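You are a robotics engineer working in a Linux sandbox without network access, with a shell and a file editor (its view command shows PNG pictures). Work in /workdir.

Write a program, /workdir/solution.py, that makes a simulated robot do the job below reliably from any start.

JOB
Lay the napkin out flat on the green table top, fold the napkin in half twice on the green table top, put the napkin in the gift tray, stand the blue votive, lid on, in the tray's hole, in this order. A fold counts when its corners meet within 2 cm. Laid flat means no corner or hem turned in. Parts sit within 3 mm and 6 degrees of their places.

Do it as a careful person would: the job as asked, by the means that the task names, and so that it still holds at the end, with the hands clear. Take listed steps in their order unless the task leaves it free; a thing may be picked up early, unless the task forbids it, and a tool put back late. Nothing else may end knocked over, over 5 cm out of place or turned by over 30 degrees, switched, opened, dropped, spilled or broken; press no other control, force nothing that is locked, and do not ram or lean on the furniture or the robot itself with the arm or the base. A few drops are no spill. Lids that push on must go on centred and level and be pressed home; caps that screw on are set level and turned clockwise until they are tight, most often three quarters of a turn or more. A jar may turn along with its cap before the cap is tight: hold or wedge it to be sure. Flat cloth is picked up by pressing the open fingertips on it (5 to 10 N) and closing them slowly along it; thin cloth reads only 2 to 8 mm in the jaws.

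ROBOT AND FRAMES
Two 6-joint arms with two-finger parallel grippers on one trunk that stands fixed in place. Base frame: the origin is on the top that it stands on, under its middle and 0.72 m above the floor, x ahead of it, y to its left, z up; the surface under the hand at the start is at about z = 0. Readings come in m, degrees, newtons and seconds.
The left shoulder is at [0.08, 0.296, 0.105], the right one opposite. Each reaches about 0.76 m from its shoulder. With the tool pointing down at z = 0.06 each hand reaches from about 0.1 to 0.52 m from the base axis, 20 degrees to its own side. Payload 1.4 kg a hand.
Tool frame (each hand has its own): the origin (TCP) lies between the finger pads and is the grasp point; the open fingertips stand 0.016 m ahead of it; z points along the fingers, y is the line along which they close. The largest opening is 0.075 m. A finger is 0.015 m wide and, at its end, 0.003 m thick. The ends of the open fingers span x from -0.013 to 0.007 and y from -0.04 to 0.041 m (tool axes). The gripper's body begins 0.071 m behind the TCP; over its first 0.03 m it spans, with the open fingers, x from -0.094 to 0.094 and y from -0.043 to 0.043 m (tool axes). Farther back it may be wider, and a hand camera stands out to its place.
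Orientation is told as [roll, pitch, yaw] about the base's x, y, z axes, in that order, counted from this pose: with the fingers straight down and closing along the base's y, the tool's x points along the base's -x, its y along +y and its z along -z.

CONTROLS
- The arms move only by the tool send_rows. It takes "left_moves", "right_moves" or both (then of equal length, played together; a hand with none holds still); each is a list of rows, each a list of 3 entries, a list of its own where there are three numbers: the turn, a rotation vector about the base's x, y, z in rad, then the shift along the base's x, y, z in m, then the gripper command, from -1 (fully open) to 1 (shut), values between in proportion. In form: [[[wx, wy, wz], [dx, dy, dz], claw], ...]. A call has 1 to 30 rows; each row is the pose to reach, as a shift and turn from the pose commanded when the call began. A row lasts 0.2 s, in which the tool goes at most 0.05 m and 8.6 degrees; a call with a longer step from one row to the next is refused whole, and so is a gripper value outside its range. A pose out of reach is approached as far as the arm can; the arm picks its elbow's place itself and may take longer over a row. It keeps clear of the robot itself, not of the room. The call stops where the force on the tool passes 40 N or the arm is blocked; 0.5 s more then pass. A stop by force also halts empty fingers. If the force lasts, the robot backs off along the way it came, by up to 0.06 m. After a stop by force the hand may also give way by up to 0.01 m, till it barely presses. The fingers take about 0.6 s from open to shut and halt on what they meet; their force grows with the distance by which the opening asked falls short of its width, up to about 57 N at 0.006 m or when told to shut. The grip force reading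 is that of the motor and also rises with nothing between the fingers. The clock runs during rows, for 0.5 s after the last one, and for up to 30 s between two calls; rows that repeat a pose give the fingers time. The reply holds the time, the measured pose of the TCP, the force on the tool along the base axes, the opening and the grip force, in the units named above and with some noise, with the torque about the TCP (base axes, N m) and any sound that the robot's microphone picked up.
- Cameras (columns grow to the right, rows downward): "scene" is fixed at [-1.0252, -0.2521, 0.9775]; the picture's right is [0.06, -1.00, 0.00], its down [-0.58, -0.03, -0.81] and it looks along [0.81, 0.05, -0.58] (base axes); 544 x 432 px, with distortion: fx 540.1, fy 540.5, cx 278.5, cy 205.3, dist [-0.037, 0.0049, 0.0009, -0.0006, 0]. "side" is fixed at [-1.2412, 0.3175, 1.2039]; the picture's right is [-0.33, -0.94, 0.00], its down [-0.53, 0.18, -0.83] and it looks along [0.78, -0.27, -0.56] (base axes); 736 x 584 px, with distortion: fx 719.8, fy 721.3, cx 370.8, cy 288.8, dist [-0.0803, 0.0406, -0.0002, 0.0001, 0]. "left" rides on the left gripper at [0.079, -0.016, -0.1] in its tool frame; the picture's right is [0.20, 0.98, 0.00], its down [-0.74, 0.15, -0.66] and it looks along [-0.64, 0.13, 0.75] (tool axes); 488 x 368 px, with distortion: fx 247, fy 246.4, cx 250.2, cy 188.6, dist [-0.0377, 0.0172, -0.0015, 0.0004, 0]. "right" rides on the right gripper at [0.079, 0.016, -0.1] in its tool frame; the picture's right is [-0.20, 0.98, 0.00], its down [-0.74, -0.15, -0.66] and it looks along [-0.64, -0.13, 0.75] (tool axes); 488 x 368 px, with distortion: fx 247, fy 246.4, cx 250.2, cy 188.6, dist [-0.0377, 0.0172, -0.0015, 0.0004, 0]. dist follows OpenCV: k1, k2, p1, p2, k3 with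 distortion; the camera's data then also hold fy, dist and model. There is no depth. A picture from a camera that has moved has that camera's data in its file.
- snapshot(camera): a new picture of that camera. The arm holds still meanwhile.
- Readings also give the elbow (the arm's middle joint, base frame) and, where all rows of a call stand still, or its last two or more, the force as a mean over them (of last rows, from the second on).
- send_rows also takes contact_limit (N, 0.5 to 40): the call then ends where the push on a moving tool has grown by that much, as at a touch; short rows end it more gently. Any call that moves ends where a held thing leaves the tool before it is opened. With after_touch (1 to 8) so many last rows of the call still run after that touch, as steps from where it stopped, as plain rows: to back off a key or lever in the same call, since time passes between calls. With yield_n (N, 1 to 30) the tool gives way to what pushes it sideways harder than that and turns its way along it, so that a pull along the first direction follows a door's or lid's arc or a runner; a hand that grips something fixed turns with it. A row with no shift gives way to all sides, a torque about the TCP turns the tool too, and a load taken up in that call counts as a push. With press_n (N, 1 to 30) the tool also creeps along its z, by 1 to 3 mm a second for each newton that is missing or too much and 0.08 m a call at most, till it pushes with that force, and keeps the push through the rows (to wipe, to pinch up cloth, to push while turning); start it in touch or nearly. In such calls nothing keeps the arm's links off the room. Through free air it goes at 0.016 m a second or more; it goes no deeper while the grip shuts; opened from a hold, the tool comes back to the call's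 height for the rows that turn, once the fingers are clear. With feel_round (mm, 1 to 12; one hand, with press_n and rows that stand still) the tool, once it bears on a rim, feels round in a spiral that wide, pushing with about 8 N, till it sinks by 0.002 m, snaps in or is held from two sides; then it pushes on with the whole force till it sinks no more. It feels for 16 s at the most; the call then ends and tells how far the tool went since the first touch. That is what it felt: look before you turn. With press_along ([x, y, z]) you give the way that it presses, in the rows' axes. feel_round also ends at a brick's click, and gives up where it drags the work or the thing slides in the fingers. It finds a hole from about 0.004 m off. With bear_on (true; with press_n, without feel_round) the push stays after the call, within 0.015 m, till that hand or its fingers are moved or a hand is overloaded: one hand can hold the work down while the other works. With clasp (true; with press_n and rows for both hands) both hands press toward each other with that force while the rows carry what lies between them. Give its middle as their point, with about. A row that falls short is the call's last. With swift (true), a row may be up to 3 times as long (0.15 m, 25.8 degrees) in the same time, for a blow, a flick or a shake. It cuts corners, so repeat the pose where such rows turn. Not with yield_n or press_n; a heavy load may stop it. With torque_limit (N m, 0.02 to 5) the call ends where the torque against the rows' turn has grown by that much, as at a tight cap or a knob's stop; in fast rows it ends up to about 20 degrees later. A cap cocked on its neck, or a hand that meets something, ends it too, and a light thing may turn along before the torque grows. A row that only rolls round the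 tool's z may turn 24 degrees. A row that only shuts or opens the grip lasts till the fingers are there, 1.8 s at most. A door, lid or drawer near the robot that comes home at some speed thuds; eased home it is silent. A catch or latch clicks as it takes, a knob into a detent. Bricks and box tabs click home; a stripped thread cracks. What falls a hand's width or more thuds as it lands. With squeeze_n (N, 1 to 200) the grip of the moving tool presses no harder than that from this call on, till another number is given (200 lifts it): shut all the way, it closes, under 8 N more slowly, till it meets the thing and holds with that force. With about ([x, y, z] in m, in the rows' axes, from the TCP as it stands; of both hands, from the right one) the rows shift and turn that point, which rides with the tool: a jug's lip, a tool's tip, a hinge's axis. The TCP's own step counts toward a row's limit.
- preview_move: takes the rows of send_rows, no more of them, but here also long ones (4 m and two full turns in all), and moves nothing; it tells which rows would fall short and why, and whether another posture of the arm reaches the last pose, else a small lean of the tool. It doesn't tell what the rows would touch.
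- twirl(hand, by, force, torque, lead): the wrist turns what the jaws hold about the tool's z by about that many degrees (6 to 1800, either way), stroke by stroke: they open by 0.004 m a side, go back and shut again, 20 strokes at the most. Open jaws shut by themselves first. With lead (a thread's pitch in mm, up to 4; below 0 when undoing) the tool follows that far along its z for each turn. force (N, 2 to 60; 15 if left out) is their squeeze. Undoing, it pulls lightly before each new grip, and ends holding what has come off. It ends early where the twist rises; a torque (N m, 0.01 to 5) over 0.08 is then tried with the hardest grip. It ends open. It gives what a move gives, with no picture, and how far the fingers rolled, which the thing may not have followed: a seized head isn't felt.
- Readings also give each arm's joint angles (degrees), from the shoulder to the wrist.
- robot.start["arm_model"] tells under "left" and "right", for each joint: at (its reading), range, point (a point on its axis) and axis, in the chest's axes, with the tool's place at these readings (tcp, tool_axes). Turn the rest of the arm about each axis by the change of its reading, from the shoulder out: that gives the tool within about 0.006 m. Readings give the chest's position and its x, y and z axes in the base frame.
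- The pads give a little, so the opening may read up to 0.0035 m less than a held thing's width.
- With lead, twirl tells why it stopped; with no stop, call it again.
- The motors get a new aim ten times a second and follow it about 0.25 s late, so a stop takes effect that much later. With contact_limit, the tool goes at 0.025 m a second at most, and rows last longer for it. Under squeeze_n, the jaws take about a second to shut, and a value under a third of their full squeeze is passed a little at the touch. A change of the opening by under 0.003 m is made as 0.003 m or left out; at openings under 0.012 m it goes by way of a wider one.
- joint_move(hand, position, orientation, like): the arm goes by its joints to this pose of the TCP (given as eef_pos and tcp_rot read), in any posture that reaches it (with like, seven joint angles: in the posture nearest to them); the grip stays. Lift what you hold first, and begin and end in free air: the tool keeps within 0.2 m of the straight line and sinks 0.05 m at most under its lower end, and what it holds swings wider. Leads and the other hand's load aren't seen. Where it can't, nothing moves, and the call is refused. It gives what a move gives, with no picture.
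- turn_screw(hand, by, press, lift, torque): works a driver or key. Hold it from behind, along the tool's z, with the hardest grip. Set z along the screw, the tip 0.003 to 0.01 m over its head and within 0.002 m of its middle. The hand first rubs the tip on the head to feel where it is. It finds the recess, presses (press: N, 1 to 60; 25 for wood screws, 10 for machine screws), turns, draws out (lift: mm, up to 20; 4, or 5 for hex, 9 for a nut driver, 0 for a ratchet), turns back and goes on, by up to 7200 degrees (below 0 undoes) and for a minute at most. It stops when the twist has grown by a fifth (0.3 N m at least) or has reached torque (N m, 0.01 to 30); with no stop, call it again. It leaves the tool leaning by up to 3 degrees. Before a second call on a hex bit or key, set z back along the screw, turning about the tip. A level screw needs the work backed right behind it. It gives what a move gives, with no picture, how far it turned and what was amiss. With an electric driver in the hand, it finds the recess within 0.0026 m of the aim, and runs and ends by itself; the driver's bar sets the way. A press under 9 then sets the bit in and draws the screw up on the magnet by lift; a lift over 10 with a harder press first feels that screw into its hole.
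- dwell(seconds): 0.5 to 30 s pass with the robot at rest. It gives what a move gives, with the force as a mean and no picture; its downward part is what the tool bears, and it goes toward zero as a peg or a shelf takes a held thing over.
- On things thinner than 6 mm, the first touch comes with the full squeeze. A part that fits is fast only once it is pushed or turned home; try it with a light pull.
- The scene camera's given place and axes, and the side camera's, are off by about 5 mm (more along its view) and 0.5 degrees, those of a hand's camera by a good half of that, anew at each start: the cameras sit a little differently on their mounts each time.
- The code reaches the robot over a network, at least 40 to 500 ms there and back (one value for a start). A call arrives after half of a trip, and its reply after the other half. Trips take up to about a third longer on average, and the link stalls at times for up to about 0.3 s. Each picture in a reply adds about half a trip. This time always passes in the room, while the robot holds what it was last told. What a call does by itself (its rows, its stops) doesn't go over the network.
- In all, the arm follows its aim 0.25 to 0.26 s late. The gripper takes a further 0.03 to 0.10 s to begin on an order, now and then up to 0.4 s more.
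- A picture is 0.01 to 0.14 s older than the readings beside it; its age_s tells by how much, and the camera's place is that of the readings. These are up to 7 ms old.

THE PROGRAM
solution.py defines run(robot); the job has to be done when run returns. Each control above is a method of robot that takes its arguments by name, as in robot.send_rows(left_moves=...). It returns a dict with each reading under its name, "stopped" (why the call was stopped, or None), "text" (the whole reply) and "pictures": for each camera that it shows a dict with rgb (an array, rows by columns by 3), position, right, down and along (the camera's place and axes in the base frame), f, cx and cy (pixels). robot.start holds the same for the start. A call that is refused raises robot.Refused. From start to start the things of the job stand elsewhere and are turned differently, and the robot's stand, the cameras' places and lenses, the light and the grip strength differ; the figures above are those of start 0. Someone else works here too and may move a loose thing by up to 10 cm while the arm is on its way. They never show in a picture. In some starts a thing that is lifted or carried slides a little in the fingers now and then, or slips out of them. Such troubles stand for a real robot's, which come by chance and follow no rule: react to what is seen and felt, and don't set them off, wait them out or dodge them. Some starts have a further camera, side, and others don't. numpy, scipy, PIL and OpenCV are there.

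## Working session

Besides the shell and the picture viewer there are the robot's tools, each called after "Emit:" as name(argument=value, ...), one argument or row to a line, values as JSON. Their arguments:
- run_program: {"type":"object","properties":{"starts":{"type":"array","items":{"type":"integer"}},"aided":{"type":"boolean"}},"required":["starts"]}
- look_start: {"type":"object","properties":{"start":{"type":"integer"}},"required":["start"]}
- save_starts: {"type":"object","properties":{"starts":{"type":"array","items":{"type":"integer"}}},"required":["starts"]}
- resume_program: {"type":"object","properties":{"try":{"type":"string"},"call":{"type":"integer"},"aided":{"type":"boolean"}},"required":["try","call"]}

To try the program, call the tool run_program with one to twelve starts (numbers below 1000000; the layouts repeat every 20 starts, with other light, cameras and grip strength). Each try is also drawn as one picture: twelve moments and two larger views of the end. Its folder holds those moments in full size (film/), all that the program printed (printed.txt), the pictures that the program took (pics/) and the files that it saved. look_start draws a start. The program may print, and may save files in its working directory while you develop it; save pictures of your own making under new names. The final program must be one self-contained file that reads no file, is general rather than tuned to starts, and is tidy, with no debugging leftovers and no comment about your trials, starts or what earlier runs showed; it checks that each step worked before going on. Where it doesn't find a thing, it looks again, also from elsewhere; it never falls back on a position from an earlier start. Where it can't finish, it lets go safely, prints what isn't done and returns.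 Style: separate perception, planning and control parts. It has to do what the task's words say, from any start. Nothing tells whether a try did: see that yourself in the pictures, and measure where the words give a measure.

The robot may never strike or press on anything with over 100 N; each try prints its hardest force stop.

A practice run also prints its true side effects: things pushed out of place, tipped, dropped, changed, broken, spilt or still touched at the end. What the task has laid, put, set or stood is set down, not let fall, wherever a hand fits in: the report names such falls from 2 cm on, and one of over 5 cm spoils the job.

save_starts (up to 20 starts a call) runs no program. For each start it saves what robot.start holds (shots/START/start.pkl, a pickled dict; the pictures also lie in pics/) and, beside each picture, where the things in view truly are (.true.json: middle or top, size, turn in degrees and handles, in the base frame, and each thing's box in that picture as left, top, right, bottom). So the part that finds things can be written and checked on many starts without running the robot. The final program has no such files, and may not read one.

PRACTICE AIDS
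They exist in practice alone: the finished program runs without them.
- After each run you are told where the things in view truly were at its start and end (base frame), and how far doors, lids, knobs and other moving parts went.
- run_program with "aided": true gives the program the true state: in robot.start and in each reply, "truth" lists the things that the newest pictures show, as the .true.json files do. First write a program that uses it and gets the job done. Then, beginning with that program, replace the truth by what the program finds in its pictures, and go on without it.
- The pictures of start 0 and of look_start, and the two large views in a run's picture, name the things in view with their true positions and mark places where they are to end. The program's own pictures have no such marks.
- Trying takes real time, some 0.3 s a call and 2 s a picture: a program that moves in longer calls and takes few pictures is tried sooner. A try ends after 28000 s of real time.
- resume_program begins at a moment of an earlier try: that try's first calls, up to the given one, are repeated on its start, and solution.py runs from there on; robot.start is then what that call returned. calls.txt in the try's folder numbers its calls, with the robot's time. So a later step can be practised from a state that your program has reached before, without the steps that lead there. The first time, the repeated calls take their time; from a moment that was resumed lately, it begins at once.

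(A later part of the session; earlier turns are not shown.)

```bash
cd /workdir; cat src/k_flatplan.py; cat src/m_hands.py
```

```text
class Lay:
    """A way to lay the cloth down: the held edge runs along y through `point`, with that share of it on the first
    hold's side, and the rest trails from it away from the robot (`trail` 1) or toward it (-1)."""

    def __init__(self, point, share, trail, worth=1.0):
        self.point, self.share, self.trail, self.worth = np.array(point), share, trail, worth
        self.line, self.hands = -trail * np.pi / 2, HANDS[::trail]

    def places(self, width):
        return [self.point + (s - self.share) * width * heading(self.line) for s in (0, 1)]


NEAR_LAY, FAR_LAY = Lay([0.064, 0.0], 0.5, 1), Lay([0.34, 0.0], 0.5, -1, 0.6)       # between the mast and the sill
HEAP_LAY = Lay([0.315, 0.0], 0.5, -1, 0.6)
CORNER_LAYS = Lay([0.064, 0.138], 0, 1), Lay([0.064, -0.138], 1, 1)       # the side at the held corner stays in reach


class Spread:
    """Two holds on one edge, the cloth lying to the left of the way from the first to the second. They are at most
    `widest` apart on the cloth, and `whole` if they are surely the edge's ends. `promise` tells what spreading them will do."""

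    def __init__(self, holds, widest, promise, lays, whole=False):
        self.holds, self.widest, self.promise, self.lays, self.whole = holds, widest, promise, lays, whole
        self.carry = self.lay = None

    def plan(self, arms):
        """Chooses how to lay the cloth down and how to hold it; returns the worth of that."""
        line, best = bearing(self.holds[1].point - self.holds[0].point), 0.0
        for lay in self.lays:
            swing = wrap(lay.line - line)
            if abs(swing) < np.radians(115) and lay.worth > best:
                goals = [hold.moved(place, swing + wrap(line + back - hold.line))
                         for hold, place, back in zip(self.holds, lay.places(self.widest), (0.0, np.pi))]
                carry = Carry(arms, dict(zip(lay.hands, self.holds)), dict(zip(lay.hands, goals)))
                worth = lay.worth / (1 + 0.02 * carry.cost + (carry.cost / 10) ** 3)
                if worth > best:
                    best, self.carry, self.lay = worth, carry, lay
        return self.promise * best

    def region(self):
        """Points all over where the cloth will lie."""
        first, second = self.lay.places(min(self.widest, SIDE) + 0.04)
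        return np.array([at_height(first + (second - first) * a + [self.lay.trail * SIDE * b, 0.0], 0.0)
                         for a in np.linspace(0, 1, 5) for b in np.linspace(0, 1, 5) if a in (0, 1) or b in (0, 0.5, 1)])


class Hang:
    """The way of the two hands that hold a spread, from their `aims` on the table up and down again."""

    FARTHEST = 0.38        # hanging cloth stays in front of the sill
    FLING = (0.205, 0.015, 0.0), (0.335, 0.005, 0.0), (0.207, -0.025, 0.0), (0.232, -0.148, 0.07), (0.208, -0.24, 0.05)
    SWEEP = 0.018          # the hands land moving toward each other, so that the corners beside them trail outward

    def __init__(self, spread, arms, aims):
        self.arms, self.carry, self.trail = arms, spread.carry, np.array([spread.lay.trail, 0.0])
        self.points, self.yaws = {h: aims[h][0] for h in HANDS}, {h: yaw_of(aims[h][1]) for h in HANDS}
        left, right = (self.carry.lay[h].place + self.carry.lay[h].gather for h in HANDS)
        self.taken, self.laid, self.end = (self.points["left"] - self.points["right"])[:2], left - right, (left + right) / 2
        self.widest = np.linalg.norm(self.laid) + 0.028
        self.gap = min(np.linalg.norm(self.taken), self.widest)
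        self.top = 0.31 if spread.whole else 0.33       # a corner may hang lower than a side is long
        self.over = np.array([0.21, self.end[1]])

    def stage(self, centre, z, gap=None, done=1.0, lag=0.0):
        """The hands that share of the way through their turn; one that would be too far swings round the other."""
        gap = gap or self.gap
        across = gap * heading(bearing(self.taken) + done * wrap(bearing(self.laid) - bearing(self.taken)))
        places = {h: centre + SIGN[h] * across / 2 for h in HANDS}
        near, far = sorted(HANDS, key=lambda h: places[h][0])
        places[near][0] = np.clip(places[near][0], 0.07, self.FARTHEST)
        ahead = min(abs(across[0]), self.FARTHEST - places[near][0])
        places[far] = places[near] + [ahead, SIGN[far] * np.sign(across[1]) * np.sqrt(gap ** 2 - ahead ** 2)]
        back = wrap(bearing(places["left"] - places["right"]) - bearing(across))
        return {h: Move.easy(self.arms[h], at_height(places[h], z), self.yaws[h] + done * self.carry.turns[h] + back, lag) for h in HANDS}

    def lift(self):
        middle = (self.points["left"] + self.points["right"])[:2] / 2
        return [{h: Move(self.points[h] + UP * 0.04) for h in HANDS}, self.stage((2 * middle + self.over) / 3, 0.15, done=0.35),
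                self.stage((middle + 2 * self.over) / 3, 0.24, done=0.7), self.stage(self.over, self.top)]

    def stretched(self):
        return self.stage(self.over, self.top, self.widest)

    def shake(self):
        return [self.stage(self.over + [x, 0.0], self.top + z) for x, z in [(0.04, 0.02), (-0.04, 0.0)] * 3]

    def ready(self):
        return self.stage(np.array([0.125 if self.trail[0] > 0 else 0.07, self.end[1]]), self.top)

    def lay(self):
        """Stages and speeds. Toward the wall the hem is tossed out under the sill, so that it is drawn back taut."""
        if self.trail[0] > 0:
            way = [(x, self.top + z, lag, 0.7) for x, z, lag in self.FLING]
        else:
            way = [(0.036, self.top - 0.025, 0.0, 0.1), (0.08, self.top - 0.06, 0.0, 0.17)]
        way.append((self.end[0] + 0.044 * self.trail[0], 0.035, 0.0, 0.17))
        stages = [(self.stage(np.array([x, self.end[1]]), z, lag=lag), speed) for x, z, lag, speed in way]
        for run, z, sweep in ((0.02, 0.022, 0.0), (0.004, 0.012, 0.55 * self.SWEEP), (0.0, 0.008, self.SWEEP)):
            centre, half = self.end + run * self.trail, (self.gap / 2 - sweep) * unit(self.laid)
            stages.append(({h: Move(tip_over(centre + SIGN[h] * half, z, p.axes), p.axes) for h, p in self.carry.lay.items()}, 0.17))
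        return stages

    def releases(self):
        """The pinches to undo at the end, which also takes back the sweep."""
        return {h: Pinch(p.place, p.axes, p.opening, p.gather - 0.75 * SIGN[h] * self.SWEEP * unit(self.laid))
                for h, p in self.carry.lay.items()}


def hold_at_end(napkin, point, line):
    """A hold where the outline comes to an end, be that a corner or not."""
    points = napkin.points[:, :2]
    return Hold(point, bearing(points[np.linalg.norm(points - point, axis=1) < 0.05].mean(0) - point), line, care=1.0)


def outermost(napkin, direction, line):
    """A hold at the end of the cloth that lies farthest in that direction."""
    return hold_at_end(napkin, napkin.points[np.argmax(napkin.points[:, :2] @ heading(direction)), :2], line)


def corner_spreads(napkin, corners):
    """Spreads by two corners that may be neighbours: they lay the napkin out."""
    for a, b in itertools.permutations(corners, 2):
        apart, line = np.linalg.norm(b.point - a.point), bearing(b.point - a.point)
        holds = Hold.at_corner(a, 0), Hold.at_corner(b, 1)
        askew = max(abs(wrap(holds[0].line - line)), abs(wrap(holds[1].line - line - np.pi)))
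        if not 0.22 < apart < SIDE + 0.02 or askew > np.radians(55):
            continue
        off = np.linalg.norm(napkin.edge_from(a, 0) - b.point, axis=1)
        length = max(np.argmin(off) * TopView.CELL, apart) if off.min(initial=1.0) < 0.01 else max(apart, SIDE - 0.03)
        agree = napkin.squarish or (a.hemmed_side, b.hemmed_side) == ((0, 1) if a.hem == b.hem else (1, 0))
        promise = (a.score * b.score) ** 0.33 * np.interp(SIDE - length, [0.0, 0.035, 0.09], [1.7, 1.1, 0.6])
        promise *= (1.0 if agree else 0.7) * napkin.edge_likeness(a.point, b.point) / (1 + 0.3 * askew)
        yield Spread(holds, SIDE, promise, [NEAR_LAY, FAR_LAY], agree and length > SIDE - 0.03)


def edge_spreads(napkin, corners):
    """Spreads by a corner and the far end of one of its edges: they bare the edge on its other side."""
    for corner, side in itertools.product(corners, (0, 1)):
        edge, sense = napkin.edge_from(corner, side), 1 - 2 * side
        end = max(edge, key=lambda point: point @ heading(bearing(corner.sides[side]) + 0.1 * sense), default=corner.point)
        apart, line = np.linalg.norm(end - corner.point), bearing(end - corner.point)
        bend = sense * wrap(line - bearing(corner.sides[side]))
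        if apart > 0.21 and np.radians(-20) < bend < np.radians(36):
            holds = Hold.at_corner(corner, side), hold_at_end(napkin, end, line + np.pi)
            promise = corner.score ** 0.6 * np.interp(apart, [0.21, 0.28], [0.6, 0.9]) * (1 - (bend / np.radians(55)) ** 2)
            promise *= napkin.edge_likeness(*(corner.point, end)[::sense]) * (0.6 if napkin.squarish else 1.0)
            yield Spread(holds[::sense], SIDE + 0.005, promise, [CORNER_LAYS[side], FAR_LAY])


def blind_spreads(napkin):
    """Spreads by the two ends of a heap: a corner then hangs lowest, and comes to lie open toward the robot."""
    for line in np.radians([90, 70, 110, 50, 130, 30, 150]):
        holds = outermost(napkin, line + np.pi, line), outermost(napkin, line, line + np.pi)
        apart = np.linalg.norm(holds[1].point - holds[0].point)
        if apart > 0.19:
            promise = (0.4 + 0.5 * min(apart, SIDE)) * np.interp(napkin.area / SIDE ** 2, [0.4, 0.7], [1.0, 0.5])
            yield Spread(holds, SIDE + 0.05, promise, [HEAP_LAY])


def best_spread(napkin, arms, tried):
    """The most promising spread that the arms can make, or None. The pairs of points in `tried` have been of little use."""
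    heaped = napkin.area < 0.31 * SIDE ** 2
    corners = [c for c in (napkin.square_corners() if napkin.squarish else napkin.corners()) if c.score > (0.9 if heaped else 0.15)][:6]
    spreads = [*corner_spreads(napkin, corners), *edge_spreads(napkin, corners), *blind_spreads(napkin)]
    for spread in spreads:
        points = [hold.point for hold in spread.holds]
        spread.promise *= 0.6 ** sum(cdist(points, pair).min(1).max() < 0.05 for pair in tried)
    best, best_worth = None, 0.08
    for spread in sorted(spreads, key=lambda s: -s.promise):
        if spread.promise > best_worth:
            worth = spread.plan(arms)
            if worth > best_worth:
                best, best_worth = spread, worth
    return best


def best_streak(napkin, arms, tried, directions=YAWS[::3]):
    """The hand and the pinch for picking the cloth up by its end in one of the directions, or None."""
    options = []
    for direction, (hand, arm) in itertools.product(directions, arms.items()):
        hold = outermost(napkin, direction, direction + np.pi)
        grips = Grips(arm, hold)
        if len(grips.q):
            stale = sum(cdist([hold.point], pair).min() < 0.05 for pair in tried)
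            outlying = np.linalg.norm(hold.point - napkin.points[:, :2].mean(0))
            options.append((0.2 * grips.costs[0] + stale - 5 * outlying, hand, hold.pinch(grips.axes[0])))
    return min(options, key=lambda option: option[0])[1:] if options else None


class Wipe:
    """Smooths a corner that stands up or is turned over: one finger pins the cloth while the other wipes outward."""

    LEAST = 0.012

    def __init__(self, flaw, arms):
        self.cost = np.inf
        begin = np.clip(2 * flaw.depth + 0.012, 0.036, 0.066)        # of the outer finger, from the vertex
        self.stroke = min(begin + 0.002, FULL_OPENING - self.LEAST)
        hold = Across(flaw.vertex + (begin - self.stroke) * flaw.inward, bearing(flaw.inward), self.LEAST + self.stroke)
        for hand, arm in arms.items():
            grips = Grips(arm, hold)
            if len(grips.q) and grips.costs[0] < self.cost:
                end = hold.pinch(grips.axes[0])
                self.cost, self.hand, self.inward = grips.costs[0], hand, unit(end.gather)
                self.start = Pinch(end.place + self.stroke / 2 * self.inward, end.axes, self.LEAST)

    def moves(self, start):
        return [Move(start - at_height(self.inward, 0.0) * self.stroke / 2 * share, opening=self.LEAST + self.stroke * share)
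                for share in np.linspace(0.2, 1.0, 5)]
class Hands:
    """What the hands do with cloth."""

    PINCH_PRESS, RELEASE_PRESS, SQUEEZE = 7.5, 3, 52
    THINNEST, TIGHT = 0.0004, 0.0045       # openings: with any cloth, and with all layers clamped

    def __init__(self, motion, eyes):
        self.motion, self.eyes = motion, eyes

    def park(self, hand, aside=0.12, roll=0.0):
        """Takes the hand out of the other one's way, to that far outside its own foot."""
        motion, arm = self.motion, self.motion.arms[hand]
        point = at_height(arm.chain.foot + [0.15, SIGN[hand] * aside], 0.15)
        motion.travel({hand: arm.reach(point, arm.easy_axes(point, arm.facing(point) + roll)[None])[0][0]}, FULL_OPENING)

    def holds_cloth(self, *hands):
        return all(self.THINNEST < self.motion.reading(h, "opening") < 0.02 for h in hands)

    def through(self, stages, **options):
        """Takes both hands through the stages; returns whether they got there with the cloth."""
        stopped = self.motion.go({h: [stage[h] for stage in stages] for h in HANDS}, slack=0.06, **options)
        if stopped == "fell short":
            stopped = self.motion.go(stages[-1], slack=0.06)
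        return not stopped and self.holds_cloth(*HANDS)

    def press(self, moves, force, speed=0.18, least_rows=3, **options):
        """Sets the fingers on the table just below them and plays the moves, keeping up their push."""
        motion = self.motion
        paths = motion.plan(moves, speed, least_rows)[0]
        motion.play({h: [(motion.aimed_joints(h), motion.opening[h])] * 5 + path for h, path in paths.items()},
                    rest=1, press_n=force, press_along=[0, 0, -1], **options)

    def hover(self, pinches):
        """Brings the open hands above their pinches."""
        postures, neighbour = {}, None
        for hand, pinch in pinches.items():
            arm = self.motion.arms[hand]
            q, reached = arm.reach(at_height(pinch.place, 0.004), pinch.axes[None])
            postures[hand], miss = arm.follow(at_height(pinch.place, 0.07), pinch.axes, q[0], neighbour)
            neighbour = arm.balls(postures[hand])
            if not reached[0] or miss > 0.02:
                return False
        return not self.motion.travel(postures, FULL_OPENING, floor=0.06)

    def look_again(self, hand, pinch, napkin):
        """Aims the pinch anew from close by. Returns whether the cloth is still where it was."""
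        view = self.eyes.picture(hand)
        close = ClothView(view, pinch.place, 0.11, self.eyes.open_table)
        if pinch.stripes is not None:
            pinch.place = close.stripe_start(pinch.place, pinch.stripes)
        if pinch.corner:
            offsets = [c.point - pinch.corner.point for c in close.corners() if c.score > 0.6 * pinch.corner.score]
            offset = min(offsets, key=np.linalg.norm, default=np.ones(2))
            if np.linalg.norm(offset) < 0.012:
                pinch.place = pinch.place + offset
                return True
        return not (napkin and napkin.has_moved(view))

    def come_down(self, pinches, napkin):
        """Brings the open fingers down onto the cloth, unless it no longer lies as the map shows it."""
        return self.hover(pinches) and all(self.look_again(h, p, napkin) for h, p in pinches.items()) and self.touch_down(pinches)

    def touch_down(self, pinches):
        motion = self.motion
        above = {h: Move(tip_over(p.place, 0.018, p.axes), p.axes, p.opening) for h, p in pinches.items()}
        return not (motion.go(above, speed=0.12, least_rows=2, rest=1) or
                    motion.go({h: motion.leading(h, tip_over(p.place, 0.006, p.axes), p.axes) for h, p in pinches.items()}, least_rows=2))

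    def pinch(self, pinches, napkin=None, tries=3):
        """Pinches up the cloth; returns whether all the hands hold it. A hand that comes up empty tries again."""
        motion = self.motion
        down = self.come_down(pinches, napkin)
        for tries_left in reversed(range(tries)):
            if not down:
                break
            self.press({h: [Move(motion.aim(h)[0] + at_height(p.gather, 0.0) * share, opening=p.opening * (1 - share))
                            for share in (0.5, 1.0)] for h, p in pinches.items()}, self.PINCH_PRESS, squeeze_n=self.SQUEEZE)
            pinches = {h: p.bolder() for h, p in pinches.items() if not self.holds_cloth(h)}
            if not pinches:
                return True
            if tries_left:
                motion.go({h: Move(motion.aim(h)[0] + UP * 0.018, opening=0.02) for h in pinches}, least_rows=3)
                down = self.touch_down(pinches)
        return False

    def unpinch(self, pinches, wider=0.014):
        """Undoes pinches on the table, the fingers wiping the cloth back to where they took it from."""
        motion = self.motion
        moves = {}
        for hand, pinch in pinches.items():
            start, wipe = motion.aim(hand)[0], at_height(pinch.gather, 0.0) * (1 + wider / pinch.opening)
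            moves[hand] = [Move(motion.arms[hand].off_foot(start - wipe * share), opening=(pinch.opening + wider) * share)
                           for share in (0.4, 0.7, 1.0)]
        self.press(moves, self.RELEASE_PRESS)

    def put_down(self, pinches):
        """Lowers whatever the hands hold to the table and lets go."""
        motion = self.motion
        shut = {h: p for h, p in pinches.items() if motion.opening[h] < 0.02}
        aims = {h: motion.aim(h) for h in shut}
        if any(point[2] > 0.02 for point, _ in aims.values()):
            middle = np.mean([point for point, _ in aims.values()], axis=0)
            shift = np.array([np.clip(middle[0] - middle[2], 0.14, 0.28) - middle[0], 0.0])
            motion.go({h: Move.easy(motion.arms[h], at_height(point[:2] + shift, 0.012), yaw_of(axes)) for h, (point, axes) in aims.items()},
                      slack=0.06)
            motion.go({h: Move(opening=Hold.OPENING) for h in shut}, least_rows=3)
        elif shut:
            self.unpinch(shut, wider=0.004)

    def draw_out(self, hand):
        """Hangs the cloth from the one hand that holds it, draws it across the middle of the table and lets go."""
        motion, (point, axes) = self.motion, self.motion.aim(hand)
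        way = [at_height(point, max(point[2], 0.12))]
        way += [[0.22, SIGN[hand] * y, z] for y, z in ((-0.14, 0.4), (0.0, 0.2), (0.13, 0.04), (0.17, 0.012))]
        if motion.go({hand: [Move.easy(motion.arms[hand], place, yaw_of(axes)) for place in way]}, speed=0.22, slack=0.06):
            return False
        return not motion.go({hand: Move(opening=Hold.OPENING)}, least_rows=3)

    def streak(self, hand, pinch, napkin):
        """Draws the cloth out from one pinch."""
        self.park(OTHER[hand])
        done = self.pinch({hand: pinch}, napkin) and self.draw_out(hand)
        self.put_down({hand: pinch})
        return done

    def spread(self, spread, napkin):
        """Hangs the cloth from two pinches, draws it taut and lays it down. If a hand loses it, the other draws it out."""
        if self.pinch(spread.carry.take, napkin):
            hang = Hang(spread, self.motion.arms, {h: self.motion.aim(h) for h in HANDS})
            if self.hang_up(hang) and self.lay_down(hang):
                self.unpinch(hang.releases())
                return True
            for hand in HANDS:
                if self.holds_cloth(hand) and not self.holds_cloth(OTHER[hand]) and self.motion.aim(hand)[0][2] > 0.06:
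                    self.park(OTHER[hand])
                    self.draw_out(hand)
        self.put_down(spread.carry.take)
        return False

    def wipe(self, wipe, napkin):
        hand = wipe.hand
        self.park(OTHER[hand])
        if self.come_down({hand: wipe.start}, napkin):
            self.press({hand: wipe.moves(self.motion.aim(hand)[0])}, self.RELEASE_PRESS, least_rows=1)

    def gap(self):
        return float(np.linalg.norm((self.motion.tip("left")[0] - self.motion.tip("right")[0])[:2]))

    def hang_up(self, hang):
        """Lifts the cloth and draws it taut; returns whether it hangs so."""
        if not self.through(hang.lift(), speed=0.2):
            return False
        self.through([hang.stretched()], contact_limit=7)
        hang.gap = np.clip(self.gap() - 0.003, hang.gap, hang.widest)
        return self.holds_cloth(*HANDS)

    def lay_down(self, hang):
        """Shakes the cloth out, lets it come to rest and lays it down."""
        stages, speeds = zip(*hang.lay())
        return (self.through(hang.shake() + [hang.ready()], speed=[0.5] * 6 + [0.15], rest=5)
                and self.through(stages, speed=speeds))

    def pinch_in_turn(self, fold, napkin):
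        """For pinches too close for two upright hands: the right hand goes first and stays tilted out of the way."""
        motion, tilted = self.motion, Abreast(fold.centre, fold.line, 0.0, -2, 42, fold.inward).axes("right")
        self.park("left", aside=-0.02, roll=-1.6)
        if not self.pinch({"right": fold.pinches["right"]}, napkin, tries=1):
            return False
        place = motion.aim("right")[0]
        if motion.reading("right", "opening") > self.TIGHT:        # a flat-topped loop props the jaws open; tilted loosely, it collapses
            motion.go({"right": [Move(at_height(place, 0.006), opening=0.013), Move(at_height(place, 0.011), tilted)]}, least_rows=2)
            motion.go({"right": Move(opening=0.0)}, least_rows=2)
        else:
            motion.go({"right": [Move(at_height(place, 0.007)), Move(at_height(place, 0.014), tilted)]})
        return self.holds_cloth("right") and self.pinch({"left": fold.pinches["left"]}, tries=1)

    def fold(self, fold, napkin):
        """Makes the fold; returns whether the cloth was held till it lay on the table."""
        motion = self.motion
        if self.pinch_in_turn(fold, napkin) if fold.inward else self.pinch(fold.pinches, napkin, tries=1):
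            lift, lay = ([{h: stage.move(h, fold.gap) for h in HANDS} for stage in stages] for stages in (fold.lift, fold.lay))
            if self.through(lift, speed=0.13, rest=2) and self.through(lay, speed=fold.FLICK_SPEEDS):
                back = at_height(-heading(fold.trail), 0.0)
                motion.go({h: Move(motion.aim(h)[0] + 0.012 * back, opening=0.025) for h in HANDS}, least_rows=4)
                motion.go({h: [Move(motion.aim(h)[0] + 0.025 * back + UP * z) for z in (0.003, 0.06)] for h in HANDS}, speed=0.1)
                return True
        self.put_down(fold.pinches)
        return False

    def slide(self, hand, delivery, napkin):
        """Draws the folded napkin along the table under the fingertips."""
        if self.come_down({hand: delivery.slide}, napkin):
            end = delivery.slide_end
            self.press({hand: Move(at_height(end.point, self.motion.aim(hand)[0][2]), end.axes)}, self.RELEASE_PRESS, speed=0.07)

    def deliver(self, hand, delivery, napkin, tray, find_tray):
        """Draws the folded napkin into the tray, which `find_tray` finds again on the way."""
        motion = self.motion
        if self.pinch({hand: delivery.pinch}, napkin) and not motion.go({hand: delivery.approach(tray)}, speed=0.15, rest=1):
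            tray = find_tray()
            if self.holds_cloth(hand) and not motion.go({hand: delivery.entry(tray)}, speed=0.15):
                turned = yaw_of(motion.aim(hand)[1]) - delivery.yaw
                gather = turn(UP * turned)[:2, :2] @ delivery.pinch.gather
                self.unpinch({hand: Pinch(motion.aim(hand)[0], None, delivery.OPENING, gather)}, wider=0.004)
                return True
        self.put_down({hand: delivery.pinch})
        return False
```

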